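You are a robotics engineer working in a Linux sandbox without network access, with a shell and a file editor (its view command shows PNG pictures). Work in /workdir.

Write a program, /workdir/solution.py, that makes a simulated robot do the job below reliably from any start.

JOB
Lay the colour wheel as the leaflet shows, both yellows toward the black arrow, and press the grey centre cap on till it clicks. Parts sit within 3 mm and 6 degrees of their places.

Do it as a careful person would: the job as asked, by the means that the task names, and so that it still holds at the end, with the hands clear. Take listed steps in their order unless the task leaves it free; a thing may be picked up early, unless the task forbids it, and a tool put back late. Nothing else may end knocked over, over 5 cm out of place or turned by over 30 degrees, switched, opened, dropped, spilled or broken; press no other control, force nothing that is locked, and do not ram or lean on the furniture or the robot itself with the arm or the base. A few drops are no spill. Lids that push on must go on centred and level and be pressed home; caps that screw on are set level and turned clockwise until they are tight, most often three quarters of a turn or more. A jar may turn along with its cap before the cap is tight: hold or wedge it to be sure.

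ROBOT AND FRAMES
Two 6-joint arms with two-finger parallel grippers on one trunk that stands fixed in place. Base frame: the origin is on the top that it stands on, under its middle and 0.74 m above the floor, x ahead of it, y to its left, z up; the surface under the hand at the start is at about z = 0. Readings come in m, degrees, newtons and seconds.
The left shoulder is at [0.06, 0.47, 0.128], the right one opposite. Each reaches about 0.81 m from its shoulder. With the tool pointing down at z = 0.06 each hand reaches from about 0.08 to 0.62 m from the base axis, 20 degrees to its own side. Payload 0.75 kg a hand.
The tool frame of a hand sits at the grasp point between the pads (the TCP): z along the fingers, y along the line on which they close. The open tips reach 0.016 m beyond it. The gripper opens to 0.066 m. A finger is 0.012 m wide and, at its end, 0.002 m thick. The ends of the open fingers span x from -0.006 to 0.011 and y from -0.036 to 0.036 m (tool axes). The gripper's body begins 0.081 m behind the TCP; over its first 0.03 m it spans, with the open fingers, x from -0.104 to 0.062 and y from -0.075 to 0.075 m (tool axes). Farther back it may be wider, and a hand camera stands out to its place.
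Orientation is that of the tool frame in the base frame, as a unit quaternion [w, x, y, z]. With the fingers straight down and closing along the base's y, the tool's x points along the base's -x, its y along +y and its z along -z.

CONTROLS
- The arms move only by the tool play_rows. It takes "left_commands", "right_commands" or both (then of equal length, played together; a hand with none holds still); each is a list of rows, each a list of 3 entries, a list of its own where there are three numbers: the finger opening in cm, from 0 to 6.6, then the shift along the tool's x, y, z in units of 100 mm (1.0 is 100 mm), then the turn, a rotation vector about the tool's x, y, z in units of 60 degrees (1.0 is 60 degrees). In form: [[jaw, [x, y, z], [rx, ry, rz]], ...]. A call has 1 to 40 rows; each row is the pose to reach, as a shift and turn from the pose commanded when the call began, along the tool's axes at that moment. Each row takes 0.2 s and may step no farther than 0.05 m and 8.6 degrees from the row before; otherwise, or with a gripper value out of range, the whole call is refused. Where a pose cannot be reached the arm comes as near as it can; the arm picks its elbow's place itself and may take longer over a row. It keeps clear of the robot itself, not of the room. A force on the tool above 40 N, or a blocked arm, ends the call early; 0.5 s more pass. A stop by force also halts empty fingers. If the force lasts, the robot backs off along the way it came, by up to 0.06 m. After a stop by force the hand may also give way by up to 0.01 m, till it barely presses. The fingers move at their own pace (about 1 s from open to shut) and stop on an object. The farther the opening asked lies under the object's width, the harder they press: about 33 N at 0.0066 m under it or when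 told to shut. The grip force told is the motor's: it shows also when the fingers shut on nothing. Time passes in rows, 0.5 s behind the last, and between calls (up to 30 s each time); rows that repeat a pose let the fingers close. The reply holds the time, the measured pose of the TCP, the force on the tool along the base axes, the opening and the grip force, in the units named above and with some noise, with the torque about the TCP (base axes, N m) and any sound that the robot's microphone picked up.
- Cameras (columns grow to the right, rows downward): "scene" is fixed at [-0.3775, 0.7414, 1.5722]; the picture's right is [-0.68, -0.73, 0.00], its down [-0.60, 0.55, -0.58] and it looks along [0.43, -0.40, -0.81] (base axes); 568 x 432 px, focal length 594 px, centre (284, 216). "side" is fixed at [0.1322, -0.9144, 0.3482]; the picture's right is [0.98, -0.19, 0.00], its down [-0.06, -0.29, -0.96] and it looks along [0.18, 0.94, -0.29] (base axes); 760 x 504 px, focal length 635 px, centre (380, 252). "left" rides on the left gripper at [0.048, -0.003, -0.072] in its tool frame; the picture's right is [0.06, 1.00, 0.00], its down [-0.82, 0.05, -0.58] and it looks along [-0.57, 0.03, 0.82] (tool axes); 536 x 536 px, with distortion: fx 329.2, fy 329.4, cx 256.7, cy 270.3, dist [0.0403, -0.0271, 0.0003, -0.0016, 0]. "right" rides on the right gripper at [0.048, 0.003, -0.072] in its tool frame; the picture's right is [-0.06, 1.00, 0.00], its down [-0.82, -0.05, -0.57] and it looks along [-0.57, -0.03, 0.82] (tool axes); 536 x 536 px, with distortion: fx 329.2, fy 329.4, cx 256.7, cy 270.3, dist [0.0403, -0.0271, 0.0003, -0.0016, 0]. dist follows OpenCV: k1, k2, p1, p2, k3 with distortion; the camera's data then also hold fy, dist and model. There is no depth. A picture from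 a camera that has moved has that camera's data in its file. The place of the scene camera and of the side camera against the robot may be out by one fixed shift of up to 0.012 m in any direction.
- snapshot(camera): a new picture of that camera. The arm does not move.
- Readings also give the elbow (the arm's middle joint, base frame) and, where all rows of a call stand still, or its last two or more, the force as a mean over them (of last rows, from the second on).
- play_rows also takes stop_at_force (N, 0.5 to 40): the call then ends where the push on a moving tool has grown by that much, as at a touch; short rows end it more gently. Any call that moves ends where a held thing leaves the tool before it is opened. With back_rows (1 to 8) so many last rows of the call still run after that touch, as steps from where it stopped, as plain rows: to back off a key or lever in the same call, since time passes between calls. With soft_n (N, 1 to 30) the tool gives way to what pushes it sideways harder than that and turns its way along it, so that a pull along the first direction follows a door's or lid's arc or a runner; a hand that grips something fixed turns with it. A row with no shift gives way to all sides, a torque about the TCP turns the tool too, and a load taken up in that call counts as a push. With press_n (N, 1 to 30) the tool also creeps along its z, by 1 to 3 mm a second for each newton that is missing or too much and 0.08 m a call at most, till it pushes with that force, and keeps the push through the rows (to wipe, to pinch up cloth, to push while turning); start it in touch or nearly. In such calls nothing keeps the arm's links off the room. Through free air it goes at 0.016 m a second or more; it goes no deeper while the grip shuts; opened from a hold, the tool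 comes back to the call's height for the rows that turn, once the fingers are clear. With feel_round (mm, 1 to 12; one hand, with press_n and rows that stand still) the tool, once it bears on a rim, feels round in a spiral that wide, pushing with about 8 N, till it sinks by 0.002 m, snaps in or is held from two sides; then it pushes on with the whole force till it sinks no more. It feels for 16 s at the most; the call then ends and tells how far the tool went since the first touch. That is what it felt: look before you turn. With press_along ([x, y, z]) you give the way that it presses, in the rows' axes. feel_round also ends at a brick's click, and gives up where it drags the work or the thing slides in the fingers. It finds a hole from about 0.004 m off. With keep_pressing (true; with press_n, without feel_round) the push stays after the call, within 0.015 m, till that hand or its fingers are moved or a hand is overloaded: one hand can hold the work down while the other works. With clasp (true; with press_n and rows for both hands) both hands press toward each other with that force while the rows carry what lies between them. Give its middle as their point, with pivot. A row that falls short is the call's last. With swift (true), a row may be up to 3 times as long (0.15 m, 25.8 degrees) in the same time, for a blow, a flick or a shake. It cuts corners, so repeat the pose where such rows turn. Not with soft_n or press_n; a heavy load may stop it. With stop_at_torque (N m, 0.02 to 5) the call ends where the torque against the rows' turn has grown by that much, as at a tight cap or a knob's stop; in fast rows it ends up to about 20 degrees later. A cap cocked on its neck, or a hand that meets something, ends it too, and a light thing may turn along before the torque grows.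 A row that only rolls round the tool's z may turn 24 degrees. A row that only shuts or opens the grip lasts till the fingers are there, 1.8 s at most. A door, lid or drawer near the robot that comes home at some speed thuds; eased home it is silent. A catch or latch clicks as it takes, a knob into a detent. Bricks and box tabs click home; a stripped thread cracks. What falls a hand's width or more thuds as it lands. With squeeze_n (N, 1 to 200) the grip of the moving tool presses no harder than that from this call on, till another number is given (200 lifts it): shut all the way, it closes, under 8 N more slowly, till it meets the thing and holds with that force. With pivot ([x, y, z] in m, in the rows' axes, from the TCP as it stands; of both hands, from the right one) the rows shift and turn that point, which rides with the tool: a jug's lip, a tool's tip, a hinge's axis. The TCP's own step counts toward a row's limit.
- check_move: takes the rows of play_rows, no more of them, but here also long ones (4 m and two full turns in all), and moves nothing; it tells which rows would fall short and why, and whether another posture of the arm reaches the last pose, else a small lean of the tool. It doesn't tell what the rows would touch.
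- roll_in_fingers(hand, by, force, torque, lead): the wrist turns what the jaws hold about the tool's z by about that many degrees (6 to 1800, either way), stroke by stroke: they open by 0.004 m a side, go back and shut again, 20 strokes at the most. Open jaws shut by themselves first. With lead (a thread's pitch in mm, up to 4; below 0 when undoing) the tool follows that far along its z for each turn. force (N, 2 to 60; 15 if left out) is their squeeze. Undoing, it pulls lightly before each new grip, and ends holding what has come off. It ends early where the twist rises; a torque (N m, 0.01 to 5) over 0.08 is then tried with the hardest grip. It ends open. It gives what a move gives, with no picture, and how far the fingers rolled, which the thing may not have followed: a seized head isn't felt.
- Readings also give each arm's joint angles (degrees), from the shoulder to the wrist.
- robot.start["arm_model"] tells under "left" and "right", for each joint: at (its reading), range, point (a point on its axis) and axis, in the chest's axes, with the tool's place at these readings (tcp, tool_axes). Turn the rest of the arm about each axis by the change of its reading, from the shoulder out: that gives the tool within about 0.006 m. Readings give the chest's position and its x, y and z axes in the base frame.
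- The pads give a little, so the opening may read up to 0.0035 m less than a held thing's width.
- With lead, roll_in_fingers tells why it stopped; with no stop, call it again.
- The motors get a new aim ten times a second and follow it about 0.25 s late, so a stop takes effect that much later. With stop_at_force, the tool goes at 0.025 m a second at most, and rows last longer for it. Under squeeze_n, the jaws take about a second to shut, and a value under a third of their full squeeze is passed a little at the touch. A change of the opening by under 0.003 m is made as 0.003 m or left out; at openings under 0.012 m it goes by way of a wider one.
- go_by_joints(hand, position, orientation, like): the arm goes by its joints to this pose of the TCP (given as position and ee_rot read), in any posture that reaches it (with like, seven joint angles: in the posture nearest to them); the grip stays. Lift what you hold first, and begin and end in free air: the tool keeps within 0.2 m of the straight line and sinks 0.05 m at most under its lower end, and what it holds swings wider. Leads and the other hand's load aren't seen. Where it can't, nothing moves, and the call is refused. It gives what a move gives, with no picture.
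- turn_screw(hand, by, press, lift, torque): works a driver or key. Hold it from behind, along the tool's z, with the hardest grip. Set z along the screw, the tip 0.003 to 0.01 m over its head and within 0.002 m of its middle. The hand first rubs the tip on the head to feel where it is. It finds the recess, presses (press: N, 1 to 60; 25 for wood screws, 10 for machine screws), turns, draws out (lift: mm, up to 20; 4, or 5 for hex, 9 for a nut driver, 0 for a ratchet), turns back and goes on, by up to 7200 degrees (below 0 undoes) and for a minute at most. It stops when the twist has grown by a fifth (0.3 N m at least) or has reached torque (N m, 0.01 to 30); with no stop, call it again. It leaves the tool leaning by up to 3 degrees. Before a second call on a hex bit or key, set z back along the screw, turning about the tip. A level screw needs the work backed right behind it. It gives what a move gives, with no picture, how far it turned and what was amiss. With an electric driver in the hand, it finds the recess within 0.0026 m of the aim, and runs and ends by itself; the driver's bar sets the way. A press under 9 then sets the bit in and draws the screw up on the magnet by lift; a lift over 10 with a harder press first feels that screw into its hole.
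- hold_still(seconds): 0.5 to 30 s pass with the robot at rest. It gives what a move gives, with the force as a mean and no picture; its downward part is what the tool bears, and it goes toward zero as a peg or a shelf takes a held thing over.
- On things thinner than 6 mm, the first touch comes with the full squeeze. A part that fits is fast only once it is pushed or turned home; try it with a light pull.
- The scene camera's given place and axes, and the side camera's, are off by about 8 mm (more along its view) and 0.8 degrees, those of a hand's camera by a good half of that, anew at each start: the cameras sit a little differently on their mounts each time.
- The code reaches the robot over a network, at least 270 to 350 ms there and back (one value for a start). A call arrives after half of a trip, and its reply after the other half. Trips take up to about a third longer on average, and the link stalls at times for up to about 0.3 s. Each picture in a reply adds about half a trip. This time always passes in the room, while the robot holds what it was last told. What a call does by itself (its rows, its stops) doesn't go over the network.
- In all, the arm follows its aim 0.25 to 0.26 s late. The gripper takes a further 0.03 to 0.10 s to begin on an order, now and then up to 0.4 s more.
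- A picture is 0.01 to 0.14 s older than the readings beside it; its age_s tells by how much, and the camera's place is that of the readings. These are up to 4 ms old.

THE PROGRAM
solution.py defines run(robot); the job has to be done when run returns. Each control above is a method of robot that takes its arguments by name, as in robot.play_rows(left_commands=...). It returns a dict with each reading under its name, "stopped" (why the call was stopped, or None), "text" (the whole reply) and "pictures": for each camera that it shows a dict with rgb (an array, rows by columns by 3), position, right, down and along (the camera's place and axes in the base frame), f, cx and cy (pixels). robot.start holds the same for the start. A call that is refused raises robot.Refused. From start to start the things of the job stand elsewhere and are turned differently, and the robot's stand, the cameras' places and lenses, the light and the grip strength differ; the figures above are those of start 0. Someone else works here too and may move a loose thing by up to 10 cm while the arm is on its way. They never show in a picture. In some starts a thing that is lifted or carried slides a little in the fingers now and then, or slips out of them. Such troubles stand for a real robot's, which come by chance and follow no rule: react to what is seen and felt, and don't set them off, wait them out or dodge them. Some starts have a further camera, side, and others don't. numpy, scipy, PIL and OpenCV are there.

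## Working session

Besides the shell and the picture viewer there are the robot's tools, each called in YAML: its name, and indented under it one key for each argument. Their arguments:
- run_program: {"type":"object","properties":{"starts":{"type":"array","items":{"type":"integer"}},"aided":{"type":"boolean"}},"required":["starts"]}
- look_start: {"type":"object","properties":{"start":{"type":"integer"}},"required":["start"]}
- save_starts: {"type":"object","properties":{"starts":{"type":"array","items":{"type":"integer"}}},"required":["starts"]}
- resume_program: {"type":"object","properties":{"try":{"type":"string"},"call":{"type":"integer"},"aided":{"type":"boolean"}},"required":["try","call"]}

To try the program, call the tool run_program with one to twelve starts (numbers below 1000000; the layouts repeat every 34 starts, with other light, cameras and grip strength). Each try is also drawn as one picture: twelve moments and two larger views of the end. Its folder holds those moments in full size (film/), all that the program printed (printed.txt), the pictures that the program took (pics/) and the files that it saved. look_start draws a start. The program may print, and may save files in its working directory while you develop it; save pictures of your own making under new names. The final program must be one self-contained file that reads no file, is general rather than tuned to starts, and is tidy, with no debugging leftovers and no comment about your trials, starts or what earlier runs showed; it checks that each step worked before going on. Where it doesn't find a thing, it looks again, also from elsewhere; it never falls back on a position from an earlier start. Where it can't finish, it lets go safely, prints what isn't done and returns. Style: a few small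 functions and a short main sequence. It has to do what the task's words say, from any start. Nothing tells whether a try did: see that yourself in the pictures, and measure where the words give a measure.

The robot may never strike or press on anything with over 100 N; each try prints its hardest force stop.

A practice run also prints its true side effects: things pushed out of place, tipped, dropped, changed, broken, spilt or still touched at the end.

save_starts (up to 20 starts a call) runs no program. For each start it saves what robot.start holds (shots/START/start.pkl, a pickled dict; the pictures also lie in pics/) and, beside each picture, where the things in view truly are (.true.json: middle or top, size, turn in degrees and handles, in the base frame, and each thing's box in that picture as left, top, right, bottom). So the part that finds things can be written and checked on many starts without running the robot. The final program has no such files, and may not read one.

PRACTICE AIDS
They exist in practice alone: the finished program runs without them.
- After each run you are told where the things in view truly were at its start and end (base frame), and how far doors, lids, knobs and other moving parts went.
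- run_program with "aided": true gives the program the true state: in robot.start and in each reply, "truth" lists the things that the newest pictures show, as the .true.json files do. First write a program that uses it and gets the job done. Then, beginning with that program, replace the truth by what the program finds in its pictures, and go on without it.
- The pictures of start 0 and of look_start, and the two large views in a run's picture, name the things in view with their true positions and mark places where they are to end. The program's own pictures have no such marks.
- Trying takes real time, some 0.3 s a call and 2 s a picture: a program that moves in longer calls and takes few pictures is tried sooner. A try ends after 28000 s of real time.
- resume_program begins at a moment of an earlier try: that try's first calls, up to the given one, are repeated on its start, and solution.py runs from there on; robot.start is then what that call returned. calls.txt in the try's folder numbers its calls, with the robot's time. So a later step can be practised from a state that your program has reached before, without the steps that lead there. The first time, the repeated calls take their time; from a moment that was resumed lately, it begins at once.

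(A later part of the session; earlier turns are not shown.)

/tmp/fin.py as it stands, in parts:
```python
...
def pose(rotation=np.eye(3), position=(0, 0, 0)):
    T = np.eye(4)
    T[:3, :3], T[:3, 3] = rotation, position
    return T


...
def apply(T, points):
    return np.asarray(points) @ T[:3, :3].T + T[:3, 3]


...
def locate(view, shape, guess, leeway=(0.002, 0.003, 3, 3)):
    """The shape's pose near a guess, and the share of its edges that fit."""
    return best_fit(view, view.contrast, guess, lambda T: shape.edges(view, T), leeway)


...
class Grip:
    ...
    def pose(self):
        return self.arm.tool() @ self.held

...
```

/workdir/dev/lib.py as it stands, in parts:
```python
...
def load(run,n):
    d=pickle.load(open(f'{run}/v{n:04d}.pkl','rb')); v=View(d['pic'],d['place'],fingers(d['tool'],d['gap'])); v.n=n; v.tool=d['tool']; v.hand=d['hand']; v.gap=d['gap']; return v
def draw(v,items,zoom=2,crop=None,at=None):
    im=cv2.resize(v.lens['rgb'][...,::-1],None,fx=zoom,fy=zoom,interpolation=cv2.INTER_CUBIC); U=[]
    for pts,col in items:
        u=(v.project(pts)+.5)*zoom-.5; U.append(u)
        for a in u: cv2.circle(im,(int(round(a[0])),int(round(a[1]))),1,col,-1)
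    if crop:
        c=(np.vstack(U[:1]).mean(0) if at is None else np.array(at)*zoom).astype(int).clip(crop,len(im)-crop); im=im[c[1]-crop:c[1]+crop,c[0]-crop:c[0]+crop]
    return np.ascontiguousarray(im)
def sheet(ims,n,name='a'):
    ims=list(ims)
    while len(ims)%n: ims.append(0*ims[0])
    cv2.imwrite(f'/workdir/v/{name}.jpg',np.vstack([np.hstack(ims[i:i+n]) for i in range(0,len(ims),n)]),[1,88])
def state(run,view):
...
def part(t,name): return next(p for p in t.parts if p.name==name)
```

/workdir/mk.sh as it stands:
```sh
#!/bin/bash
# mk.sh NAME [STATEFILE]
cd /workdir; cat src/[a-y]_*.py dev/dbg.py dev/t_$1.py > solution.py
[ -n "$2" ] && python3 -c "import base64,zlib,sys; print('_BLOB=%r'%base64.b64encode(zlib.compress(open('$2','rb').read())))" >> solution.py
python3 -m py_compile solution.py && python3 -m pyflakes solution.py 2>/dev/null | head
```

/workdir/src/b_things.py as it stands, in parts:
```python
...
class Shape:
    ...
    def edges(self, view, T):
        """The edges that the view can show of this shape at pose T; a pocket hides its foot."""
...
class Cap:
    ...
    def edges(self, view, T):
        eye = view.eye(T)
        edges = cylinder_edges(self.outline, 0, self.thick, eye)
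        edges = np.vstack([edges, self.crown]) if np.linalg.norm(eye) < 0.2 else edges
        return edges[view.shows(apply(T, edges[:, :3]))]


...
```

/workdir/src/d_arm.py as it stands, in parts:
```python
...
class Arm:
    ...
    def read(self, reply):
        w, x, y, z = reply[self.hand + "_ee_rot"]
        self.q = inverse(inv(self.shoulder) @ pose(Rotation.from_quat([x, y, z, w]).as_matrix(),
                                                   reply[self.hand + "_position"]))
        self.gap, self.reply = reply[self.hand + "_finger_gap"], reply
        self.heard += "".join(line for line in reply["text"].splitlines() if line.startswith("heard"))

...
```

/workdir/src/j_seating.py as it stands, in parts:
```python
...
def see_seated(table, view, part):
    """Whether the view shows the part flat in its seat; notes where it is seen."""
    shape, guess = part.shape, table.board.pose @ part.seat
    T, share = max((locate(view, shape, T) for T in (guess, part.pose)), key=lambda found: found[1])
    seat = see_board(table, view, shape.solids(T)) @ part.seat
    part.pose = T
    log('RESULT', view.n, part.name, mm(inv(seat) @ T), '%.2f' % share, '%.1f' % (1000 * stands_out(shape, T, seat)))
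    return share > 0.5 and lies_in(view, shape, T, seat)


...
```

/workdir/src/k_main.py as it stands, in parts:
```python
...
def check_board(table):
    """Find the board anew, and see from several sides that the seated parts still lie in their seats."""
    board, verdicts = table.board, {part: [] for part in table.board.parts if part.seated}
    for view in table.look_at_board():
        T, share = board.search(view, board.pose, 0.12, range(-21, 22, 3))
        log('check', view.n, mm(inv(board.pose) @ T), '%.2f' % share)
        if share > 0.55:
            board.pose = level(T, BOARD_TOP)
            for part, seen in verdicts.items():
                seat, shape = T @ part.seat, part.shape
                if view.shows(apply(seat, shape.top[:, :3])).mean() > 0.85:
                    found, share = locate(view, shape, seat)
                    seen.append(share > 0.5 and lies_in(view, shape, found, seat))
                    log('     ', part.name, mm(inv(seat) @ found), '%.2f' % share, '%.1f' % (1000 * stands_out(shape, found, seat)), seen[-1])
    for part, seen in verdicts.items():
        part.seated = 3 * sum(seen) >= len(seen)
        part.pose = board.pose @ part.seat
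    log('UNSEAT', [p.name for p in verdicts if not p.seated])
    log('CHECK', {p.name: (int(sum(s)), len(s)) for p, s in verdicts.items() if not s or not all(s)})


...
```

```bash
cd /workdir && cat src/h_* src/i_*; cat dev/dbg.py dev/t_full.py dev/sum.py
```

```text
# ---------------------------------------------------------------- planning

GRASP_YAWS, GRASP_LEANS = np.arange(0, 360, 15), np.array([0, 8, -8, 16, -16, 24, -24, -30, -36])
PAD = shift(0.003, 0, 0.010)
CARRY = 0.06
# Boxes that hold the fingers, their roots and the gripper's body (tool frame).
HAND_LOW = np.array([[-15, -45, -30], [-30, -75, -81], [-104, -75, -200]]) / 1000
HAND_HIGH = np.array([[15, 45, 16], [30, 75, -30], [75, 75, -75]]) / 1000
BODY_CORNERS = np.array(list(product([-0.104, 0.062], [-0.075, 0.075], [-0.081])))

Move = namedtuple("Move", "arm grasp goal final")


class Setback(Exception):
    """A step did not work out."""


def clearance(tool, obstacles):
    """The room between the hand and the nearest obstacle; below zero where they overlap."""
    points = apply(inv(tool), obstacles)[:, None]
    beyond = np.maximum(HAND_LOW - points, points - HAND_HIGH)
    return (np.linalg.norm(beyond.clip(0), axis=2) + beyond.max(2).clip(max=0)).min()


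def grasp_of(shape, yaw, lean):
    """The tool's pose in the frame of the thing that it holds; leaning fingers take it higher up."""
    return down(0, 0, shape.grip + 0.00015 * max(0, abs(lean) - 20), yaw, lean) @ inv(PAD)


def raised(T):
    """A thing's pose at the height where it passes over all others."""
    return shift(z=CARRY - T[2, 3]) @ T


def strain(arm, tool, hover, obstacles):
    """How awkward it is to work at a pose and to hover over it: near the joints' ends or an obstacle."""
    q = np.array([arm.joints(tool), arm.joints(hover)])
    spare = np.minimum(q - LOWEST, HIGHEST - q).min(0)
    if not spare.min() > 2:
        return np.inf
    room = clearance(tool, obstacles)
    return (max(0, 25 - spare[2]) / 7) ** 2 + max(0, 10 - spare.min()) + max(0, 0.025 - room) ** 2 * 4e4


def grasp_costs(table, shape, T):
    """The cost of each grasp (arm, yaw, lean) of a shape at pose T."""
    costs = np.full((2, len(GRASP_YAWS), len(GRASP_LEANS)), np.inf)
    near = table.obstacles[np.linalg.norm(table.obstacles[:, :2] - T[:2, 3], axis=1).argsort()[:300]]
    for a, i, j in np.ndindex(costs.shape):
        arm, lean = table.arms[a], GRASP_LEANS[j]
        if distance(arm.shoulder, T) < 0.75 and (abs(lean) < 25 or T[2, 3] < TABLE_SLACK):
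            grasp = grasp_of(shape, GRASP_YAWS[i], lean)
            costs[a, i, j] = (strain(arm, T @ grasp, raised(T) @ grasp, near)
                              + (lean / (16 if lean > 0 else 10)) ** 2 + distance(arm.shoulder, T))
    return costs


def every_way_round(T, costs):
    return [(T @ turn(Z, yaw), np.roll(costs, -i, 1)) for i, yaw in enumerate(GRASP_YAWS)]


def room_at(table, part, T):
    """How far the part at pose T would lie from everything else on the table."""
    outline = apply(T, part.shape.top[::3, :3])
    others = [apply(p.pose, p.shape.top[::3, :3]) for p in table.loose() if p is not part and p.pose is not None]
    others = np.vstack([*others, table.obstacles[table.obstacles[:, 2] < 0.01]])
    off_board = (abs(apply(inv(table.board.pose), outline)[:, :2]) - BOARD_HALF).max(1).min()
    return min(off_board, np.linalg.norm(outline[:, None, :2] - others[:, :2], axis=2).min())


def resting_places(table, part):
    """Free places on the table to lay the part for a new grasp, with the costs of their grasps."""
    spots = [shift(x, y) for x in np.arange(0.08, 0.42, 0.02) for y in np.arange(-0.36, 0.37, 0.02)]
    spots = [T for T in spots if min(distance(T, arm.shoulder) for arm in table.arms) > 0.22]
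    chosen, places = [], []
    for T in sorted(spots, key=lambda T: max(distance(T, arm.shoulder) for arm in table.arms)):
        if len(chosen) < 14 and all(distance(T, other) > 0.035 for other in chosen) and not table.over_board(T):
            free = [room_at(table, part, T @ turn(Z, yaw)) > 0.012 for yaw in GRASP_YAWS]
            if any(free):
                chosen.append(T)
                places += compress(every_way_round(T, grasp_costs(table, part.shape, T)), free)
    return places


def plan(table, part):
    """The best next move of a part: into its seat, or to where it can be grasped better.

    Grasps like those already tried on it cost more."""
    seat = table.board.pose @ part.seat
    here = grasp_costs(table, part.shape, part.pose)
    for a, yaw, lean in part.tried:
        here[a] += 3 * np.exp(-np.add.outer((wrap(GRASP_YAWS - yaw) / 30) ** 2, ((GRASP_LEANS - lean) / 16) ** 2))
    seats = every_way_round(seat, grasp_costs(table, part.shape, seat))[:None if part.shape is CAP else 1]
    at_seat = 2 * np.min([costs for _, costs in seats], 0)
    options = [(here + 2 * costs, T, True) for T, costs in seats]
    if (here + at_seat).min() > at_seat.min() + 7:
        options += [(here + costs + (costs + at_seat).min() + 5, T, False) for T, costs in resting_places(table, part)]
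    costs, goal, final = min(options, key=lambda option: option[0].min())
    a, i, j = np.unravel_index(costs.argmin(), costs.shape)
    if not np.isfinite(costs.min()):
        raise Setback("it is out of reach")
    part.tried.append((a, GRASP_YAWS[i], GRASP_LEANS[j]))
    return Move(table.arms[a], grasp_of(part.shape, GRASP_YAWS[i], GRASP_LEANS[j]), goal, final)


# ---------------------------------------------------------------- picking and carrying

TIPS = np.array([[x, y, 0.016] for x in (-0.006, 0.011) for y in (-0.036, 0.036)])
# How a part may have moved between the pads.
TIPPED = [turn(Y, 9), turn(Y, -9)]
SLID = [shift(0.003), shift(-0.003), shift(z=0.004), shift(z=-0.004), turn(Z, 8), turn(Z, -8)]
SLIPS = [shift(), *TIPPED, *SLID, *(slid @ tipped for slid, tipped in product(SLID, TIPPED))]


def travel(table, arm, T, load=TIPS):
    """Go to a pose by the shortest way on which the hand and its load (tool frame) keep clear."""
    def room(q):
        tool = arm.tool(q)
        points = apply(tool, load)
        beside = np.linalg.norm(points[:, None] - table.obstacles, axis=2).min()
        return min(clearance(tool, table.obstacles) - 0.02, beside - 0.025, points[:, 2].min() - CARRY, 0)

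    table.use(arm)
    start, goal = arm.q, arm.joints(T)
    least = min(room(start), room(goal)) - 0.003
    for first, second in sorted(product((0, 0.2, 0.5, 1), repeat=2), key=sum):
        route = [start, drawn_in(start, first), drawn_in(goal, second), goal]
        if all(room(q) > least for a, b in zip(route, route[1:]) for q in short_steps(a, b)):
            break
    arm.play(route[1:] + [goal])


def see_near(view, part, T):
    """The part's pose, if the view shows it near the pose T."""
    lying = tilt_of(T) < 3 and T[2, 3] < TABLE_SLACK
    around, leeway = (level(T, 0), (0.004, 0.004, 0.5, 4)) if lying else (T, (0.004, 0.006, 5, 4))
    found = sightings_in(view, [part.shape], around, 0.02, [0] if part.shape is CAP else range(-12, 13, 3), leeway, 0.4)
    found = [s for s in found if s.doubts[part.colour] < min(6, min(s.doubts.values()) + 2.5)]
    return max(found, key=lambda s: s.weight).pose if found else None


class Grip:
    """A part in a hand, and how it sits there (its pose in the tool's frame)."""

    def __init__(self, table, arm, part):
        self.table, self.arm, self.part, self.shape = table, arm, part, part.shape
        self.origin, self.held, arm.heard = part.pose, inv(arm.tool()) @ part.pose, ""
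        self.held[1, 3] = 0

    def pose(self):
        return self.arm.tool() @ self.held

    def firm(self):
        return self.arm.jaw == 0 and abs(self.arm.gap - self.shape.width + 0.001) < 0.004

    def look(self):
        """See how the part sits in the fingers."""
        view, shape, share = self.arm.look(), self.shape, 0
        pinch = flat(0, 0, yaw_of(inv(self.held) @ turn(Z, 90)) - 90, shape.grip)
        before = best = self.pose() @ pinch
        for slip in SLIPS:
            found = best_fit(view, view.contrast, before @ slip,
                             lambda T: moved(inv(pinch), shape.edges(view, T @ inv(pinch))), shape.slack)
            best, share = found if found[1] > share + 0.1 else (best, share)
            if share > 0.8:
                break
        log('   held', view.n, mm(inv(self.pose()) @ best @ inv(pinch)), '%.2f' % share)
        if share < 0.4 or not self.firm():
            raise Setback("it is not seen in the hand")
        self.held = inv(self.arm.tool()) @ best @ inv(pinch)
        return view

    def see_seat(self):
        """Where the part has to go, from the same picture that shows how it is held."""
        seat = see_board(self.table, self.look(), self.shape.solids(self.pose())) @ self.part.seat
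        log('   part in seat', mm(inv(seat) @ self.pose()))
        return seat @ turn(Z, yaw_of(self.pose()) - yaw_of(seat)) if self.shape is CAP else seat

    def slide(self, T, step=0.006):
        self.arm.slide(T @ inv(self.held), step)

    def lift(self):
        self.slide(raised(self.pose()), 0.01)

    def carry(self, T):
        travel(self.table, self.arm, raised(T) @ inv(self.held), apply(self.held, self.shape.body))

    def lay_down(self, T):
        self.carry(T)
        with suppress(Stopped):
            self.slide(shift(z=-0.002) @ T)
        self.release()
        self.part.pose = level(self.part.pose, T[2, 3])

    def release(self):
        self.part.pose, self.table.grip = self.pose(), None
        let_go(self.arm, self.shape)


def see_board(table, view, solids):
    """The board's pose as this view shows it."""
    board = table.board
    T, share = board.follow(view, solids)
    log('   board', mm(inv(board.pose) @ T), '%.2f' % share)
    if share < 0.4:
        raise Setback("the board is not where it was")
    board.pose = level(T, BOARD_TOP)
    return T


def let_go(arm, shape):
    arm.set_jaw(shape.width + 0.012)
    arm.slide(shift(z=max(0.005, CARRY + 0.02 - arm.tool()[2, 3])) @ arm.tool(), 0.01)
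    arm.set_jaw(OPEN)


def pick(table, part, move):
    """Look at the part from close by, go down, shut the fingers and lift it."""
    arm, shape = move.arm, part.shape
    travel(table, arm, raised(part.pose) @ move.grasp)
    view = arm.look()
    seen = see_near(view, part, part.pose)
    if seen is None:
        raise Setback("it is not where it was")
    log('  seen', view.n, mm(inv(part.pose) @ seen), 'abs', mm(seen)[:3])
    part.pose = seen @ turn(Z, yaw_of(part.pose) - yaw_of(seen)) if shape is CAP else seen
    tool = part.pose @ move.grasp
    arm.jaw = shape.width + 0.018
    arm.settle(shift(z=0.032) @ tool)
    for _ in range(3):
        arm.slide(tool)
        if distance(arm.tool(), tool) < 0.0025 and abs(arm.tool()[2, 3] - tool[2, 3]) < 0.0015:
            break
    arm.set_jaw(0)
    log('  gap', arm.gap, arm.reply[arm.hand + '_grasp_force'], mm(inv(part.pose) @ arm.tool() @ inv(move.grasp)))
    grip = table.grip = Grip(table, arm, part)
    if not grip.firm():
        raise Setback("the fingers missed it")
    grip.lift()
    grip.look()
    return grip


def empty_hands(table):
    """After a setback: lay back what is still held, open the fingers and draw them clear."""
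    grip = table.grip
    if grip and grip.firm():
        grip.lift()
        grip.lay_down(grip.origin)
    elif grip:
        grip.release()
    else:
        for arm in table.working:
            let_go(arm, CAP)



# ---- debug
import pickle as _pk, sys as _sys, time as _time, os as _os
np.set_printoptions(precision=2,suppress=True,linewidth=200)
_LOG=open('log.txt','w')
def log(*a):
    print(*a,file=_LOG); _LOG.flush()
def mm(T): return np.r_[T[:3,3]*1000,to_vector(T)[3:]].round(2)
_NV=[0]
_look=Arm.look
def _look2(self):
    v=_look(self); v.n=_NV[0]; _NV[0]+=1; v.q=self.q.copy(); v.hand=self.hand; v.gap=self.gap; v.tool=self.tool()
    _pk.dump(dict(pic=v.lens,place=v.place,tool=v.tool,gap=v.gap,q=v.q,hand=v.hand),open('v%04d.pkl'%v.n,'wb'))
    return v
Arm.look=_look2
_T=[0.0]
class _Timed:
    def __init__(s,r): s._r=r; s.start=r.start; s.Refused=r.Refused
    def __getattr__(s,k):
        f=getattr(s._r,k)
        def g(**a):
            out=f(**a); _T[0]=out.get('time_s',_T[0]) if isinstance(out,dict) else _T[0]; _T.append(1); return out
        return g
_table_init=Table.__init__
def _table_init2(self,robot): _table_init(self,robot if isinstance(robot,_Timed) else _Timed(robot))
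Table.__init__=_table_init2
def save_state(t):
    d=dict(arms=[{k:v for k,v in a.__dict__.items() if k not in('robot','reply')}|dict(reply={k:v for k,v in a.reply.items() if k not in ('pictures','truth')}) for a in t.arms],
           parts=[(p.pose,p.seated) for p in t.parts],version=2,board=t.board.pose,leaflet=t.leaflet,obstacles=t.obstacles,working=[t.arms.index(a) for a in t.working],nv=_NV[0],calls=len(_T)-1)
    _pk.dump(d,open('state%04d.pkl'%(len(_T)-1),'wb')); return len(_T)-1
_lay=lay
def lay(table,part):
    log('== state',save_state(table),part.name); return _lay(table,part)
def restore(robot):
    import base64,zlib
    d=_pk.loads(zlib.decompress(base64.b64decode(_BLOB))); robot=_Timed(robot)
    init=Arm.__init__; it=iter(d['arms'])
    def fake(s,r,h): s.heard=''; s.__dict__.update(next(it)); s.robot=r
    Arm.__init__=fake; t=Table(robot); Arm.__init__=init
    for p,(T,s) in zip(t.parts,d['parts']): p.pose,p.seated=T,s
    t.board.pose,t.leaflet,t.obstacles=d['board'],d['leaflet'],d['obstacles']; t.working=[t.arms[i] for i in d['working']]
    _NV[0]=d['nv']; _T.extend([1]*d['calls']); return t
_run=run
def run(robot):
    t0=_time.time(); _run(robot); log('END', _T[0], len(_T), round(_time.time()-t0), round(_time.process_time()), __import__('resource').getrusage(0).ru_maxrss//1024)
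_survey=survey
def survey(table):
    _survey(table)
    tr={t['name']:t for t in table.arms[0].robot.start.get('truth',[])}
    log('WRONG',[(p.name,round(1000*np.linalg.norm(p.pose[:2,3]-tr[p.name]['centre'][:2]))) for p in table.parts if p.name in tr and p.pose is not None and np.linalg.norm(p.pose[:2,3]-tr[p.name]['centre'][:2])>.035])
import sys,glob,re
for d in sorted(glob.glob('/workdir/runs/%s*'%sys.argv[1])):
    try: L=open(d+'/log.txt').read().split('\n')
    except: continue
    outs=[l.split() for l in L if l.startswith('OUT')]
    print(d[14:], 'ins %d/%d'%(sum(o[4]=='True' for o in outs),len(outs)), 'relays',sum(bool(re.match(r'\w+ \w+ (left|right) False',l)) for l in L), [l for l in L if l.startswith('END')])
    seen={}
    for l in L:
        if l.startswith(('FAIL','WRONG','STOP','UNSEAT')) and not l.endswith(('[]','{}')) or ('missing' in l and not l.endswith('[]')):
            k=re.sub(r'\d+','',l)[:60]; seen[k]=seen.get(k,0)+1
            if seen[k]<=2: print('   ',re.sub(r'.*missing','missing',l)[:170])
```

```bash
cd /workdir && sed -i 's/return share > 0.5 and lies_in(view, shape, T, seat)/return share > 0.67 and lies_in(view, shape, T, seat)/' src/j_seating.py && sed -i 's/seen.append(share > 0.5 and lies_in/seen.append(share > 0.62 and lies_in/' src/k_main.py && grep -n "lies_in" src/* && ./mk.sh full
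```

```text
src/j_seating.py:17:def lies_in(view, shape, T, seat):
src/j_seating.py:86:    return share > 0.67 and lies_in(view, shape, T, seat)
src/k_main.py:50:                    seen.append(share > 0.62 and lies_in(view, shape, found, seat))
```

run_program:
  starts: [80,114,126,108,111,105,117]

```text
start 80: the program ran to its end; ended at 2033 s after 927 calls; force stops 0; side effects: none; picture: runs/047_start80/film.png
truly, at the start (base frame, m): colour wheel board middle [0.412, 0.117, 0.019], turned -88.0 degrees; yellow kite middle [0.486, 0.375, 0.014], turned -69.0 degrees; red kite middle [0.529, 0.504, 0.014], turned -136.0 degrees; blue kite middle [0.3, 0.382, 0.014], turned 95.0 degrees; orange triangle middle [0.561, -0.194, 0.014], turned 21.0 degrees; violet triangle middle [0.389, -0.12, 0.014], turned -109.0 degrees; green triangle middle [0.361, -0.307, 0.014], turned -86.0 degrees; yellow segment middle [0.195, 0.051, 0.014], turned -175.0 degrees; amber segment middle [0.217, 0.156, 0.014], turned 103.0 degrees; orange segment middle [0.586, -0.298, 0.014], turned 11.0 degrees; scarlet segment middle [0.266, 0.31, 0.014], turned 9.0 degrees; red segment middle [0.144, 0.249, 0.014], turned 51.0 degrees; magenta segment middle [0.269, -0.221, 0.014], turned -167.0 degrees; violet segment middle [0.347, 0.455, 0.014], turned -12.0 degrees; indigo segment middle [0.075, -0.058, 0.014], turned 173.0 degrees; blue segment middle [0.526, 0.59, 0.014], turned 166.0 degrees
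truly, at the end (base frame, m): colour wheel board middle [0.409, 0.12, 0.019], turned -88.0 degrees; yellow kite middle [0.447, 0.121, 0.03], turned -88.0 degrees; red kite middle [0.392, 0.086, 0.03], turned 152.0 degrees; blue kite middle [0.389, 0.151, 0.03], turned 32.0 degrees; orange triangle middle [0.439, 0.071, 0.03], turned -148.0 degrees; violet triangle middle [0.352, 0.116, 0.03], turned 92.0 degrees; green triangle middle [0.437, 0.169, 0.03], turned -28.0 degrees; yellow segment middle [0.506, 0.124, 0.03], turned -87.0 degrees; amber segment middle [0.495, 0.075, 0.03], turned -118.0 degrees; orange segment middle [0.461, 0.038, 0.03], turned -148.0 degrees; scarlet segment middle [0.413, 0.023, 0.03], turned -178.0 degrees; red segment middle [0.365, 0.034, 0.03], turned 152.0 degrees; magenta segment middle [0.328, 0.068, 0.03], turned 122.0 degrees; violet segment middle [0.313, 0.115, 0.03], turned 92.0 degrees; indigo segment middle [0.324, 0.165, 0.03], turned 62.0 degrees; blue segment middle [0.357, 0.201, 0.03], turned 32.0 degrees
The amber segment needs another try: it does not go into its pocket

start 114: the program ran to its end; ended at 1741 s after 784 calls; force stops 0; side effects: none; picture: runs/047_start114/film.png
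truly, at the start (base frame, m): colour wheel board middle [0.412, 0.117, 0.019], turned -88.0 degrees; yellow kite middle [0.486, 0.375, 0.014], turned -69.0 degrees; red kite middle [0.529, 0.504, 0.014], turned -136.0 degrees; blue kite middle [0.3, 0.382, 0.014], turned 95.0 degrees; orange triangle middle [0.561, -0.194, 0.014], turned 21.0 degrees; violet triangle middle [0.389, -0.12, 0.014], turned -109.0 degrees; green triangle middle [0.361, -0.307, 0.014], turned -86.0 degrees; yellow segment middle [0.195, 0.051, 0.014], turned -175.0 degrees; amber segment middle [0.217, 0.156, 0.014], turned 103.0 degrees; orange segment middle [0.586, -0.298, 0.014], turned 11.0 degrees; scarlet segment middle [0.266, 0.31, 0.014], turned 9.0 degrees; red segment middle [0.144, 0.249, 0.014], turned 51.0 degrees; magenta segment middle [0.269, -0.221, 0.014], turned -167.0 degrees; violet segment middle [0.347, 0.455, 0.014], turned -12.0 degrees; indigo segment middle [0.075, -0.058, 0.014], turned 173.0 degrees; blue segment middle [0.526, 0.59, 0.014], turned 166.0 degrees
truly, at the end (base frame, m): colour wheel board middle [0.412, 0.117, 0.019], turned -88.0 degrees; yellow kite middle [0.451, 0.118, 0.03], turned -88.0 degrees; red kite middle [0.395, 0.084, 0.03], turned 151.0 degrees; blue kite middle [0.392, 0.148, 0.03], turned 32.0 degrees; orange triangle middle [0.442, 0.068, 0.03], turned -148.0 degrees; violet triangle middle [0.355, 0.114, 0.03], turned 92.0 degrees; green triangle middle [0.439, 0.167, 0.03], turned -28.0 degrees; yellow segment middle [0.509, 0.12, 0.03], turned -88.0 degrees; amber segment middle [0.498, 0.071, 0.03], turned -118.0 degrees; orange segment middle [0.464, 0.035, 0.03], turned -148.0 degrees; scarlet segment middle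 [0.416, 0.02, 0.03], turned -178.0 degrees; red segment middle [0.367, 0.031, 0.03], turned 152.0 degrees; magenta segment middle [0.33, 0.066, 0.03], turned 122.0 degrees; violet segment middle [0.315, 0.114, 0.03], turned 92.0 degrees; indigo segment middle [0.328, 0.162, 0.03], turned 62.0 degrees; blue segment middle [0.361, 0.198, 0.03], turned 31.0 degrees

start 126: the program ran to its end; ended at 1761 s after 808 calls; force stops 0; side effects: none; picture: runs/047_start126/film.png
truly, at the start (base frame, m): colour wheel board middle [0.402, -0.05, 0.019], turned -86.0 degrees; yellow kite middle [0.335, 0.258, 0.014], turned -177.0 degrees; red kite middle [0.64, 0.309, 0.014], turned -85.0 degrees; blue kite middle [0.35, 0.165, 0.014], turned 95.0 degrees; orange triangle middle [0.489, -0.243, 0.014], turned 0.0 degrees; violet triangle middle [0.593, -0.335, 0.014], turned 172.0 degrees; green triangle middle [0.464, -0.478, 0.014], turned -105.0 degrees; yellow segment middle [0.329, -0.256, 0.014], turned -78.0 degrees; amber segment middle [0.527, 0.304, 0.014], turned -35.0 degrees; orange segment middle [0.344, -0.43, 0.014], turned 5.0 degrees; scarlet segment middle [0.215, 0.258, 0.014], turned 7.0 degrees; red segment middle [0.552, 0.189, 0.014], turned 162.0 degrees; magenta segment middle [0.248, -0.291, 0.014], turned -65.0 degrees; violet segment middle [0.429, 0.288, 0.014], turned -114.0 degrees; indigo segment middle [0.078, -0.091, 0.014], turned 127.0 degrees; blue segment middle [0.129, 0.143, 0.014], turned -59.0 degrees
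truly, at the end (base frame, m): colour wheel board middle [0.398, -0.052, 0.019], turned -86.0 degrees; yellow kite middle [0.436, -0.049, 0.03], turned -86.0 degrees; red kite middle [0.382, -0.085, 0.03], turned 154.0 degrees; blue kite middle [0.377, -0.02, 0.03], turned 34.0 degrees; orange triangle middle [0.431, -0.1, 0.03], turned -146.0 degrees; violet triangle middle [0.341, -0.054, 0.03], turned 94.0 degrees; green triangle middle [0.424, -0.001, 0.03], turned -26.0 degrees; yellow segment middle [0.495, -0.044, 0.03], turned -86.0 degrees; amber segment middle [0.485, -0.094, 0.03], turned -116.0 degrees; orange segment middle [0.453, -0.132, 0.03], turned -146.0 degrees; scarlet segment middle [0.405, -0.148, 0.03], turned -175.0 degrees; red segment middle [0.356, -0.138, 0.03], turned 155.0 degrees; magenta segment middle [0.318, -0.106, 0.03], turned 123.0 degrees; violet segment middle [0.301, -0.058, 0.03], turned 94.0 degrees; indigo segment middle [0.311, -0.009, 0.03], turned 64.0 degrees; blue segment middle [0.345, 0.028, 0.03], turned 34.0 degrees
The red kite needs another try: it is not where it was

start 108: the program ran to its end; ended at 1577 s after 734 calls; force stops 0; side effects: none; picture: runs/047_start108/film.png
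truly, at the start (base frame, m): colour wheel board middle [0.34, 0.05, 0.019], turned -90.0 degrees; yellow kite middle [0.424, 0.282, 0.014], turned -93.0 degrees; red kite middle [0.324, 0.496, 0.014], turned 47.0 degrees; blue kite middle [0.518, 0.415, 0.014], turned -157.0 degrees; orange triangle middle [0.45, -0.178, 0.014], turned 95.0 degrees; violet triangle middle [0.252, -0.171, 0.014], turned 17.0 degrees; green triangle middle [0.514, -0.129, 0.014], turned 87.0 degrees; yellow segment middle [0.126, 0.084, 0.014], turned 107.0 degrees; amber segment middle [0.174, 0.348, 0.014], turned -35.0 degrees; orange segment middle [0.17, -0.253, 0.014], turned 170.0 degrees; scarlet segment middle [0.207, 0.253, 0.014], turned 8.0 degrees; red segment middle [0.508, 0.227, 0.014], turned -175.0 degrees; magenta segment middle [0.047, -0.096, 0.014], turned 34.0 degrees; violet segment middle [0.298, 0.243, 0.014], turned -126.0 degrees; indigo segment middle [0.417, -0.294, 0.014], turned -17.0 degrees; blue segment middle [0.514, 0.329, 0.014], turned 18.0 degrees
truly, at the end (base frame, m): colour wheel board middle [0.339, 0.051, 0.019], turned -90.0 degrees; yellow kite middle [0.377, 0.051, 0.03], turned -89.0 degrees; red kite middle [0.32, 0.017, 0.03], turned 150.0 degrees; blue kite middle [0.32, 0.083, 0.03], turned 30.0 degrees; orange triangle middle [0.37, 0.002, 0.03], turned -149.0 degrees; violet triangle middle [0.282, 0.05, 0.03], turned 90.0 degrees; green triangle middle [0.368, 0.101, 0.03], turned -30.0 degrees; yellow segment middle [0.436, 0.051, 0.03], turned -89.0 degrees; amber segment middle [0.423, 0.003, 0.03], turned -120.0 degrees; orange segment middle [0.388, -0.032, 0.03], turned -149.0 degrees; scarlet segment middle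 [0.34, -0.047, 0.03], turned -180.0 degrees; red segment middle [0.292, -0.034, 0.03], turned 151.0 degrees; magenta segment middle [0.256, 0.002, 0.03], turned 120.0 degrees; violet segment middle [0.243, 0.049, 0.03], turned 90.0 degrees; indigo segment middle [0.255, 0.099, 0.03], turned 60.0 degrees; blue segment middle [0.29, 0.133, 0.03], turned 30.0 degrees
The yellow kite needs another try: the fingers missed it

start 111: the program ran to its end; ended at 1723 s after 783 calls; force stops 0; side effects: none; picture: runs/047_start111/film.png
truly, at the start (base frame, m): colour wheel board middle [0.405, 0.003, 0.019], turned -88.0 degrees; yellow kite middle [0.544, 0.203, 0.014], turned 92.0 degrees; red kite middle [0.524, 0.389, 0.014], turned -10.0 degrees; blue kite middle [0.424, 0.216, 0.014], turned 1.0 degrees; orange triangle middle [0.552, -0.214, 0.014], turned 70.0 degrees; violet triangle middle [0.076, -0.102, 0.014], turned 36.0 degrees; green triangle middle [0.476, -0.492, 0.014], turned -124.0 degrees; yellow segment middle [0.248, -0.189, 0.014], turned -122.0 degrees; amber segment middle [0.174, 0.114, 0.014], turned 21.0 degrees; orange segment middle [0.299, -0.418, 0.014], turned -78.0 degrees; scarlet segment middle [0.269, 0.284, 0.014], turned 9.0 degrees; red segment middle [0.368, 0.387, 0.014], turned -175.0 degrees; magenta segment middle [0.176, -0.343, 0.014], turned 16.0 degrees; violet segment middle [0.437, 0.5, 0.014], turned -101.0 degrees; indigo segment middle [0.478, -0.319, 0.014], turned -86.0 degrees; blue segment middle [0.296, 0.21, 0.014], turned 19.0 degrees
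truly, at the end (base frame, m): colour wheel board middle [0.35, 0.021, 0.019], turned -87.0 degrees; yellow kite middle [0.388, 0.023, 0.03], turned -87.0 degrees; red kite middle [0.333, -0.012, 0.03], turned 153.0 degrees; blue kite middle [0.33, 0.053, 0.03], turned 33.0 degrees; orange triangle middle [0.382, -0.027, 0.03], turned -147.0 degrees; violet triangle middle [0.293, 0.019, 0.03], turned 93.0 degrees; green triangle middle [0.376, 0.073, 0.03], turned -27.0 degrees; yellow segment middle [0.447, 0.026, 0.03], turned -87.0 degrees; amber segment middle [0.436, -0.023, 0.03], turned -117.0 degrees; orange segment middle [0.403, -0.06, 0.03], turned -147.0 degrees; scarlet segment middle [0.356, -0.076, 0.03], turned -176.0 degrees; red segment middle [0.306, -0.065, 0.03], turned 153.0 degrees; magenta segment middle [0.269, -0.033, 0.03], turned 124.0 degrees; violet segment middle [0.254, 0.015, 0.03], turned 94.0 degrees; indigo segment middle [0.263, 0.065, 0.03], turned 63.0 degrees; blue segment middle [0.297, 0.102, 0.03], turned 33.0 degrees

start 105: the program ran to its end; ended at 1863 s after 856 calls; force stops 0; side effects: none; picture: runs/047_start105/film.png
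truly, at the start (base frame, m): colour wheel board middle [0.414, 0.093, 0.019], turned -88.0 degrees; yellow kite middle [0.322, 0.406, 0.014], turned -102.0 degrees; red kite middle [0.421, 0.38, 0.014], turned 2.0 degrees; blue kite middle [0.178, 0.319, 0.014], turned 8.0 degrees; orange triangle middle [0.398, -0.422, 0.014], turned 170.0 degrees; violet triangle middle [0.592, -0.29, 0.014], turned 118.0 degrees; green triangle middle [0.416, -0.306, 0.014], turned -62.0 degrees; yellow segment middle [0.123, 0.097, 0.014], turned 168.0 degrees; amber segment middle [0.515, 0.433, 0.014], turned -62.0 degrees; orange segment middle [0.065, -0.146, 0.014], turned -155.0 degrees; scarlet segment middle [0.213, 0.543, 0.014], turned -162.0 degrees; red segment middle [0.19, 0.218, 0.014], turned 125.0 degrees; magenta segment middle [0.31, -0.194, 0.014], turned 90.0 degrees; violet segment middle [0.47, 0.29, 0.014], turned 158.0 degrees; indigo segment middle [0.194, -0.275, 0.014], turned -157.0 degrees; blue segment middle [0.312, 0.516, 0.014], turned -113.0 degrees
truly, at the end (base frame, m): colour wheel board middle [0.413, 0.093, 0.019], turned -89.0 degrees; yellow kite middle [0.45, 0.093, 0.03], turned -89.0 degrees; red kite middle [0.395, 0.059, 0.03], turned 151.0 degrees; blue kite middle [0.393, 0.124, 0.03], turned 31.0 degrees; orange triangle middle [0.443, 0.043, 0.03], turned -149.0 degrees; violet triangle middle [0.356, 0.09, 0.03], turned 91.0 degrees; green triangle middle [0.441, 0.144, 0.03], turned -29.0 degrees; yellow segment middle [0.51, 0.094, 0.03], turned -89.0 degrees; amber segment middle [0.497, 0.046, 0.03], turned -119.0 degrees; orange segment middle [0.463, 0.01, 0.03], turned -149.0 degrees; scarlet segment middle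 [0.416, -0.004, 0.03], turned -179.0 degrees; red segment middle [0.367, 0.007, 0.03], turned 152.0 degrees; magenta segment middle [0.331, 0.043, 0.03], turned 121.0 degrees; violet segment middle [0.317, 0.09, 0.03], turned 91.0 degrees; indigo segment middle [0.329, 0.139, 0.03], turned 61.0 degrees; blue segment middle [0.363, 0.175, 0.03], turned 31.0 degrees
The amber segment needs another try: it is not seen in the hand

start 117: the program ran to its end; ended at 2026 s after 937 calls; force stops 0; side effects: none; picture: runs/047_start117/film.png
truly, at the start (base frame, m): colour wheel board middle [0.414, -0.075, 0.019], turned -94.0 degrees; yellow kite middle [0.464, 0.222, 0.014], turned -66.0 degrees; red kite middle [0.124, 0.347, 0.014], turned 86.0 degrees; blue kite middle [0.06, 0.14, 0.014], turned -144.0 degrees; orange triangle middle [0.245, -0.329, 0.014], turned 100.0 degrees; violet triangle middle [0.595, -0.308, 0.014], turned 26.0 degrees; green triangle middle [0.221, -0.462, 0.014], turned 56.0 degrees; yellow segment middle [0.415, -0.548, 0.014], turned -158.0 degrees; amber segment middle [0.401, 0.118, 0.014], turned 160.0 degrees; orange segment middle [0.168, -0.208, 0.014], turned -94.0 degrees; scarlet segment middle [0.449, 0.305, 0.014], turned 170.0 degrees; red segment middle [0.296, 0.222, 0.014], turned 86.0 degrees; magenta segment middle [0.077, -0.204, 0.014], turned 64.0 degrees; violet segment middle [0.252, 0.428, 0.014], turned -42.0 degrees; indigo segment middle [0.564, -0.416, 0.014], turned -143.0 degrees; blue segment middle [0.155, -0.029, 0.014], turned -5.0 degrees
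truly, at the end (base frame, m): colour wheel board middle [0.413, -0.075, 0.019], turned -94.0 degrees; yellow kite middle [0.451, -0.078, 0.03], turned -94.0 degrees; red kite middle [0.393, -0.106, 0.03], turned 146.0 degrees; blue kite middle [0.396, -0.042, 0.03], turned 26.0 degrees; orange triangle middle [0.439, -0.127, 0.03], turned -154.0 degrees; violet triangle middle [0.356, -0.071, 0.03], turned 86.0 degrees; green triangle middle [0.446, -0.028, 0.03], turned -34.0 degrees; yellow segment middle [0.51, -0.082, 0.03], turned -94.0 degrees; amber segment middle [0.494, -0.129, 0.03], turned -124.0 degrees; orange segment middle [0.456, -0.162, 0.03], turned -154.0 degrees; scarlet segment middle [0.407, -0.171, 0.03], turned 176.0 degrees; red segment middle [0.359, -0.155, 0.03], turned 146.0 degrees; magenta segment middle [0.327, -0.117, 0.03], turned 116.0 degrees; violet segment middle [0.317, -0.069, 0.03], turned 87.0 degrees; indigo segment middle [0.333, -0.021, 0.03], turned 56.0 degrees; blue segment middle [0.371, 0.012, 0.03], turned 25.0 degrees
The lime segment needs another try: out of reach
```

```bash
cd /workdir && python3 dev/sum.py 047 && for d in runs/047*; do echo $d $(grep -c snap $d/log.txt) $(grep RESULT $d/log.txt | awk '{print $(NF-1)}' | sort -n | head -2); done; grep -h CHECK runs/047*/log.txt | grep -v "{}" | cut -c1-200
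```

```text
047_start105 ins 18/21 relays 6 ['END 1862.7 857 1027 145 241']
    FAIL amber segment Setback('it is not seen in the hand') 116 ['', '']
047_start108 ins 18/18 relays 2 ['END 1577.3 735 923 143 241']
    FAIL yellow kite Setback('the fingers missed it') 55 ['', '']
047_start111 ins 19/19 relays 3 ['END 1722.4 784 950 127 235']
    UNSEAT ['yellow segment']
047_start114 ins 18/19 relays 6 ['END 1741.3 785 966 142 241']
047_start117 ins 19/24 relays 6 ['END 2025.5 938 1099 146 240']
    STOP out of reach ['right hand out of reach, approached as far as the arm can: row 2 (row 2: joint 2 at its end (1 is at the shoulder); short by 0.011 m and 0.0 degrees)'
    FAIL lime segment Stopped('out of reach') 190 ['', '']
047_start126 ins 19/19 relays 6 ['END 1761.0 809 988 150 240']
    FAIL red kite Setback('it is not where it was') 63 ['', '']
047_start80 ins 19/25 relays 6 ['END 2032.6 928 1104 156 241']
    FAIL amber segment Setback('it does not go into its pocket') 118 ['', '']
    UNSEAT ['yellow segment']
runs/047_start105 1 0.82 0.83
runs/047_start108 1 0.74 0.79
runs/047_start111 1 0.72 0.81
runs/047_start114 1 0.82 0.83
runs/047_start117 1 0.83 0.83
runs/047_start126 1 0.83 0.84
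runs/047_start80 1 0.75 0.77
CHECK {'green triangle': (3, 4)}
CHECK {'green triangle': (3, 4)}
CHECK {'orange triangle': (4, 5)}
CHECK {'green triangle': (2, 3)}
CHECK {'blue kite': (4, 5)}
CHECK {'orange triangle': (3, 4), 'violet triangle': (4, 5)}
CHECK {'orange triangle': (4, 5), 'amber segment': (2, 3)}
CHECK {'yellow segment': (0, 1)}
CHECK {'yellow kite': (4, 5), 'blue segment': (4, 5)}
CHECK {'blue kite': (4, 5)}
CHECK {'green triangle': (3, 4)}
CHECK {'green triangle': (3, 4)}
CHECK {'green triangle': (3, 4)}
CHECK {'red kite': (4, 5), 'green segment': (0, 0), 'lime segment': (0, 0)}
CHECK {'red kite': (4, 5)}
CHECK {'orange triangle': (4, 5)}
CHECK {'yellow kite': (1, 2)}
CHECK {'yellow segment': (0, 2)}
CHECK {'yellow kite': (2, 3)}
CHECK {'yellow kite': (3, 4), 'orange triangle': (2, 3), 'scarlet segment': (1, 2)}
```

```bash
cd /workdir && for s in 111 80; do echo == $s; grep -n "yellow segment\|UNSEAT \['" runs/047_start$s/log.txt | cut -c1-150; done; echo; grep -n -B8 -A6 "^FAIL" runs/047_start105/log.txt | cut -c1-160; echo;  grep -n -B5 -A8 "^FAIL" runs/047_start108/log.txt | cut -c1-160 | grep -v "^[0-9]*-      "; cat dev/show.py
```

```text
== 111
177:== state 352 yellow segment
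178:yellow segment right True [ -79.18 -137.15  -16.83] [  54.   57.   46.  -10.   58. -155.]
196:OUT yellow segment 0 True [-0.48  0.1   1.19 -1.55 -0.36  0.77]
198:RESULT 110 yellow segment [-0.26  0.06  1.47 -1.09 -0.1   0.7 ] 0.93 1.7
478:      yellow segment [ 0.33  0.4   0.97 -0.8  -0.04  0.04] 0.58 1.2 False
511:UNSEAT ['yellow segment']
512:CHECK {'yellow segment': (0, 1)}
513:== state 700 yellow segment
514:yellow segment left True [178.25  -0.    25.05] [ -47.   54.   49.   -8.   63. -135.]
532:OUT yellow segment 0 True [ 0.74  0.31  1.   -0.04 -0.07 -0.08]
534:RESULT 191 yellow segment [ 0.8   0.19  1.14 -1.02  0.2  -0.04] 0.93 1.4
541:      yellow segment [ 0.66 -0.32  1.17  0.06 -0.19 -0.1 ] 0.92 1.3 True
554:      yellow segment [ 1.05  0.39  1.17 -0.99  2.03  0.13] 0.75 2.0 True
603:      yellow segment [ 0.73 -0.39  1.69 -0.1  -0.22 -0.05] 0.95 1.8 True
665:      yellow segment [ 0.52 -0.11  1.34 -0.08  0.   -0.19] 0.88 1.4 True
680:      yellow segment [ 0.52 -0.16  2.16  0.4  -0.02  0.29] 0.95 2.3 True
== 80
180:== state 356 yellow segment
181:yellow segment left True [179.56  -0.    12.56] [ -37.   55.   47.   -5.   73. -130.]
199:OUT yellow segment 0 True [ 0.17  0.59  0.2  -0.11  0.87 -0.32]
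201:RESULT 106 yellow segment [ 0.53  0.38  0.92 -0.76  0.4  -0.37] 0.85 1.2
272:      yellow segment [-5.37  0.47 -1.33 -0.05 -0.57  0.71] 0.45 -1.1 False
279:      yellow segment [-0.79  0.09 -0.62  0.76  0.53  0.17] 0.56 -0.1 False
291:UNSEAT ['yellow segment']
292:CHECK {'yellow segment': (0, 2)}
634:== state 850 yellow segment
635:yellow segment left True [-105.62 -137.65   -7.39] [-42.  55.  47.   9.  73. 116.]
653:OUT yellow segment 0 True [ 0.56 -0.91  3.96 -1.36 -0.47  0.21]
655:RESULT 214 yellow segment [ 0.15 -0.15  1.25 -0.88 -0.28  0.45] 0.95 1.5
663:      yellow segment [ 0.36  0.68 -0.15  1.09 -0.9  -0.14] 0.85 0.6 True
721:      yellow segment [ 0.45  0.69  1.1  -1.43  2.51  0.6 ] 0.71 2.2 True
755:      yellow segment [-0.33 -1.24  1.92 -0.13 -0.48  0.26] 1.00 2.1 True
771:      yellow segment [ 0.46  0.58  0.94 -0.71  2.56 -0.14] 0.70 1.9 True
787:      yellow segment [ 1.08  0.15  0.37 -1.8   0.81 -0.18] 0.75 1.0 True
814:      yellow segment [ 0.07 -1.22  1.88  0.11 -0.35  0.22] 0.97 2.1 True

240-   held 114 [-0.08 -0.05 -0.01 -0.72 -0.31  0.22] 0.93
241-   board [ 0.16  0.01 -0.24 -0.07 -0.06 -0.05] 0.82
242-   part in seat [ 2.13  4.12 29.76  6.41 -5.71  0.11]
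243-    low [-3.2   0.49 10.31 -0.06  8.88 -0.19]
244-    dip [-3.56  0.4   3.87 -0.18  9.11 -0.08] 0
245-    push [ 0.73 -0.3   3.38 -0.17  8.69  0.01]
246-    level [ 0.52  1.91  7.3  -0.8   2.03 -0.45] [-0.5, -1.3, 5.7]
247-   held 115 [-0.58  0.78 -0.63  0.93  0.44  1.54] 0.37
248:FAIL amber segment Setback('it is not seen in the hand') 116 ['', '']
249-check 116 [ 0.2   0.22 -0.13  0.07 -0.01  0.03] 0.96
250-      yellow kite [ 0.25 -0.51  1.09  1.82  1.12 -0.44] 0.94 2.2 True
251-      red kite [-0.1   1.11  1.88 -0.29  0.07 -0.04] 0.89 2.0 True
252-      blue kite [ 1.73  0.23 -0.11 -2.03  4.12  0.11] 0.65 2.6 True
253-      orange triangle [ 0.76 -0.08  0.96  1.36  1.65 -0.01] 0.91 2.3 True
254-      violet triangle [-1.49 -0.64  0.23 -0.52 -0.34  0.09] 0.97 0.7 True

5-WRONG []
6-== state 148 yellow kite
7-yellow kite left True [  0. 180.   0.] [-53.  52.  53.   0.  76.  38.]
8-  seen 54 [ 1.83  0.02 -5.06 -0.13  0.02  0.07] abs [426.19 280.03  -2.7 ]
9-  gap 0.0 26.3 [ 0.99  0.46 -0.13  0.01 -0.15  0.09]
10:FAIL yellow kite Setback('the fingers missed it') 55 ['', '']
11-check 55 [ 0.05 -0.01  0.12 -0.09  0.02  0.01] 1.00
12-check 56 [-0.21  0.03 -0.05 -0.    0.03  0.01] 0.97
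13-check 57 [ 0.1  -0.39  0.03 -0.    0.04  0.01] 1.00
14-check 58 [-0.06  0.62  0.11 -0.06 -0.04 -0.  ] 1.00
15-check 59 [ 0.3  -0.07  0.21 -0.07  0.08 -0.  ] 0.99
16-UNSEAT []
17-CHECK {}
18-search yellow kite left 0 64 [440.14 381.46  -2.32   0.1   -0.05 -79.42]
exec(open('/workdir/dev/lib.py').read())
run=glob.glob('/workdir/runs/'+sys.argv[1])[0]; ims=[]
for n in sys.argv[2:]:
    v=load(run,int(n)); im=np.ascontiguousarray(v.lens['rgb'][...,::-1]); cv2.putText(im,n,(5,20),0,.7,(255,255,255),2); ims.append(im)
sheet(ims,min(3,len(ims)))
```

```bash
cd /workdir && awk 'NR>=440 && NR<=510 && /^check/' runs/047_start111/log.txt | cut -c1-80; sed -n 465,479p runs/047_start111/log.txt | grep -n "check\|yellow"; sed -n 262,290p runs/047_start80/log.txt | grep "check\|yellow"; cat dev/lib.py
```

```text
check 181 [ 0.32 -0.12  0.3   0.02  0.13  0.05] 0.66
check 182 [ 0.35 -0.34 -0.54 -0.1   0.45 -0.03] 0.67
check 183 [ 0.08 -0.07  0.78 -0.18 -0.03  0.16] 0.75
check 184 [-0.26  0.4   0.27 -0.29  0.22 -0.36] 0.70
check 185 [-0.01  0.12  0.31 -0.28  0.02  0.14] 0.71
7:check 183 [ 0.08 -0.07  0.78 -0.18 -0.03  0.16] 0.75
8:      yellow kite [ 0.39 -0.1   1.39  0.59 -0.5  -0.24] 0.72 1.8 True
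14:      yellow segment [ 0.33  0.4   0.97 -0.8  -0.04  0.04] 0.58 1.2 False
check 119 [ 0.37 -0.32  0.24 -0.08  0.03  0.04] 0.84
      yellow kite [ 0.17  0.7   1.57  1.19 -0.28  0.05] 0.99 2.3 True
      yellow segment [-5.37  0.47 -1.33 -0.05 -0.57  0.71] 0.45 -1.1 False
check 120 [-0.59  0.39  0.51  0.    0.02 -0.02] 0.87
      yellow kite [-0.57 -0.13  2.59 -0.18  0.03  0.08] 0.85 2.7 True
      yellow segment [-0.79  0.09 -0.62  0.76  0.53  0.17] 0.56 -0.1 False
check 121 [ 0.04 -0.04  0.2  -0.06  0.07 -0.01] 0.76
check 122 [ 0.19 -0.01  0.23 -0.06 -0.03  0.01] 0.86
      yellow kite [-0.05  1.    2.01  0.35 -0.53  0.04] 0.78 2.2 True
import glob,pickle,sys,time
for f in sorted(glob.glob('/workdir/src/[a-y]_*.py')): exec(compile(open(f).read(),f,'exec'))
np.set_printoptions(precision=2,suppress=True,linewidth=200)
def mm(T): return np.r_[T[:3,3]*1000,to_vector(T)[3:]].round(2)
def load(run,n):
    d=pickle.load(open(f'{run}/v{n:04d}.pkl','rb')); v=View(d['pic'],d['place'],fingers(d['tool'],d['gap'])); v.n=n; v.tool=d['tool']; v.hand=d['hand']; v.gap=d['gap']; return v
def draw(v,items,zoom=2,crop=None,at=None):
    im=cv2.resize(v.lens['rgb'][...,::-1],None,fx=zoom,fy=zoom,interpolation=cv2.INTER_CUBIC); U=[]
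    for pts,col in items:
        u=(v.project(pts)+.5)*zoom-.5; U.append(u)
        for a in u: cv2.circle(im,(int(round(a[0])),int(round(a[1]))),1,col,-1)
    if crop:
        c=(np.vstack(U[:1]).mean(0) if at is None else np.array(at)*zoom).astype(int).clip(crop,len(im)-crop); im=im[c[1]-crop:c[1]+crop,c[0]-crop:c[0]+crop]
    return np.ascontiguousarray(im)
def sheet(ims,n,name='a'):
    ims=list(ims)
    while len(ims)%n: ims.append(0*ims[0])
    cv2.imwrite(f'/workdir/v/{name}.jpg',np.vstack([np.hstack(ims[i:i+n]) for i in range(0,len(ims),n)]),[1,88])
def state(run,view):
    "table as saved last before this view"
    best=None
    for f in sorted(glob.glob(run+'/state*.pkl')):
        d=pickle.load(open(f,'rb'))
        if d['nv']<=view: best=d
    t=Table.__new__(Table); t.steps=list_steps(); t.parts=sum(t.steps,[]); t.board=Board(t.parts[:-1]); t.board.pose=best['board']; t.leaflet=best['leaflet']; t.obstacles=best['obstacles']
    for p,(T,s) in zip(t.parts,best['parts']): p.pose,p.seated=T,s
    t.arms=[]
    for a in best['arms']: arm=Arm.__new__(Arm); arm.__dict__.update(a); t.arms.append(arm)
    return t
def log(*a): print(*a)
def part(t,name): return next(p for p in t.parts if p.name==name)
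```

```bash
cd /workdir && cat > /tmp/y.py <<'E'
exec(open('/workdir/dev/lib.py').read())
ims=[]
for run,n in (('047_start111',183),('047_start80',119),('047_start80',120)):
    run='/workdir/runs/'+run; v=load(run,n); t=state(run,n); p=part(t,'yellow segment'); seat=t.board.pose@p.seat
    T,s=locate(v,p.shape,seat); e=p.shape.edges(v,T)
    ims.append(draw(v,[(apply(T,e[:,:3]),(255,0,0))],4,200))
sheet(ims,3)
E
python3 /tmp/y.py
```

```text
(no output)
```

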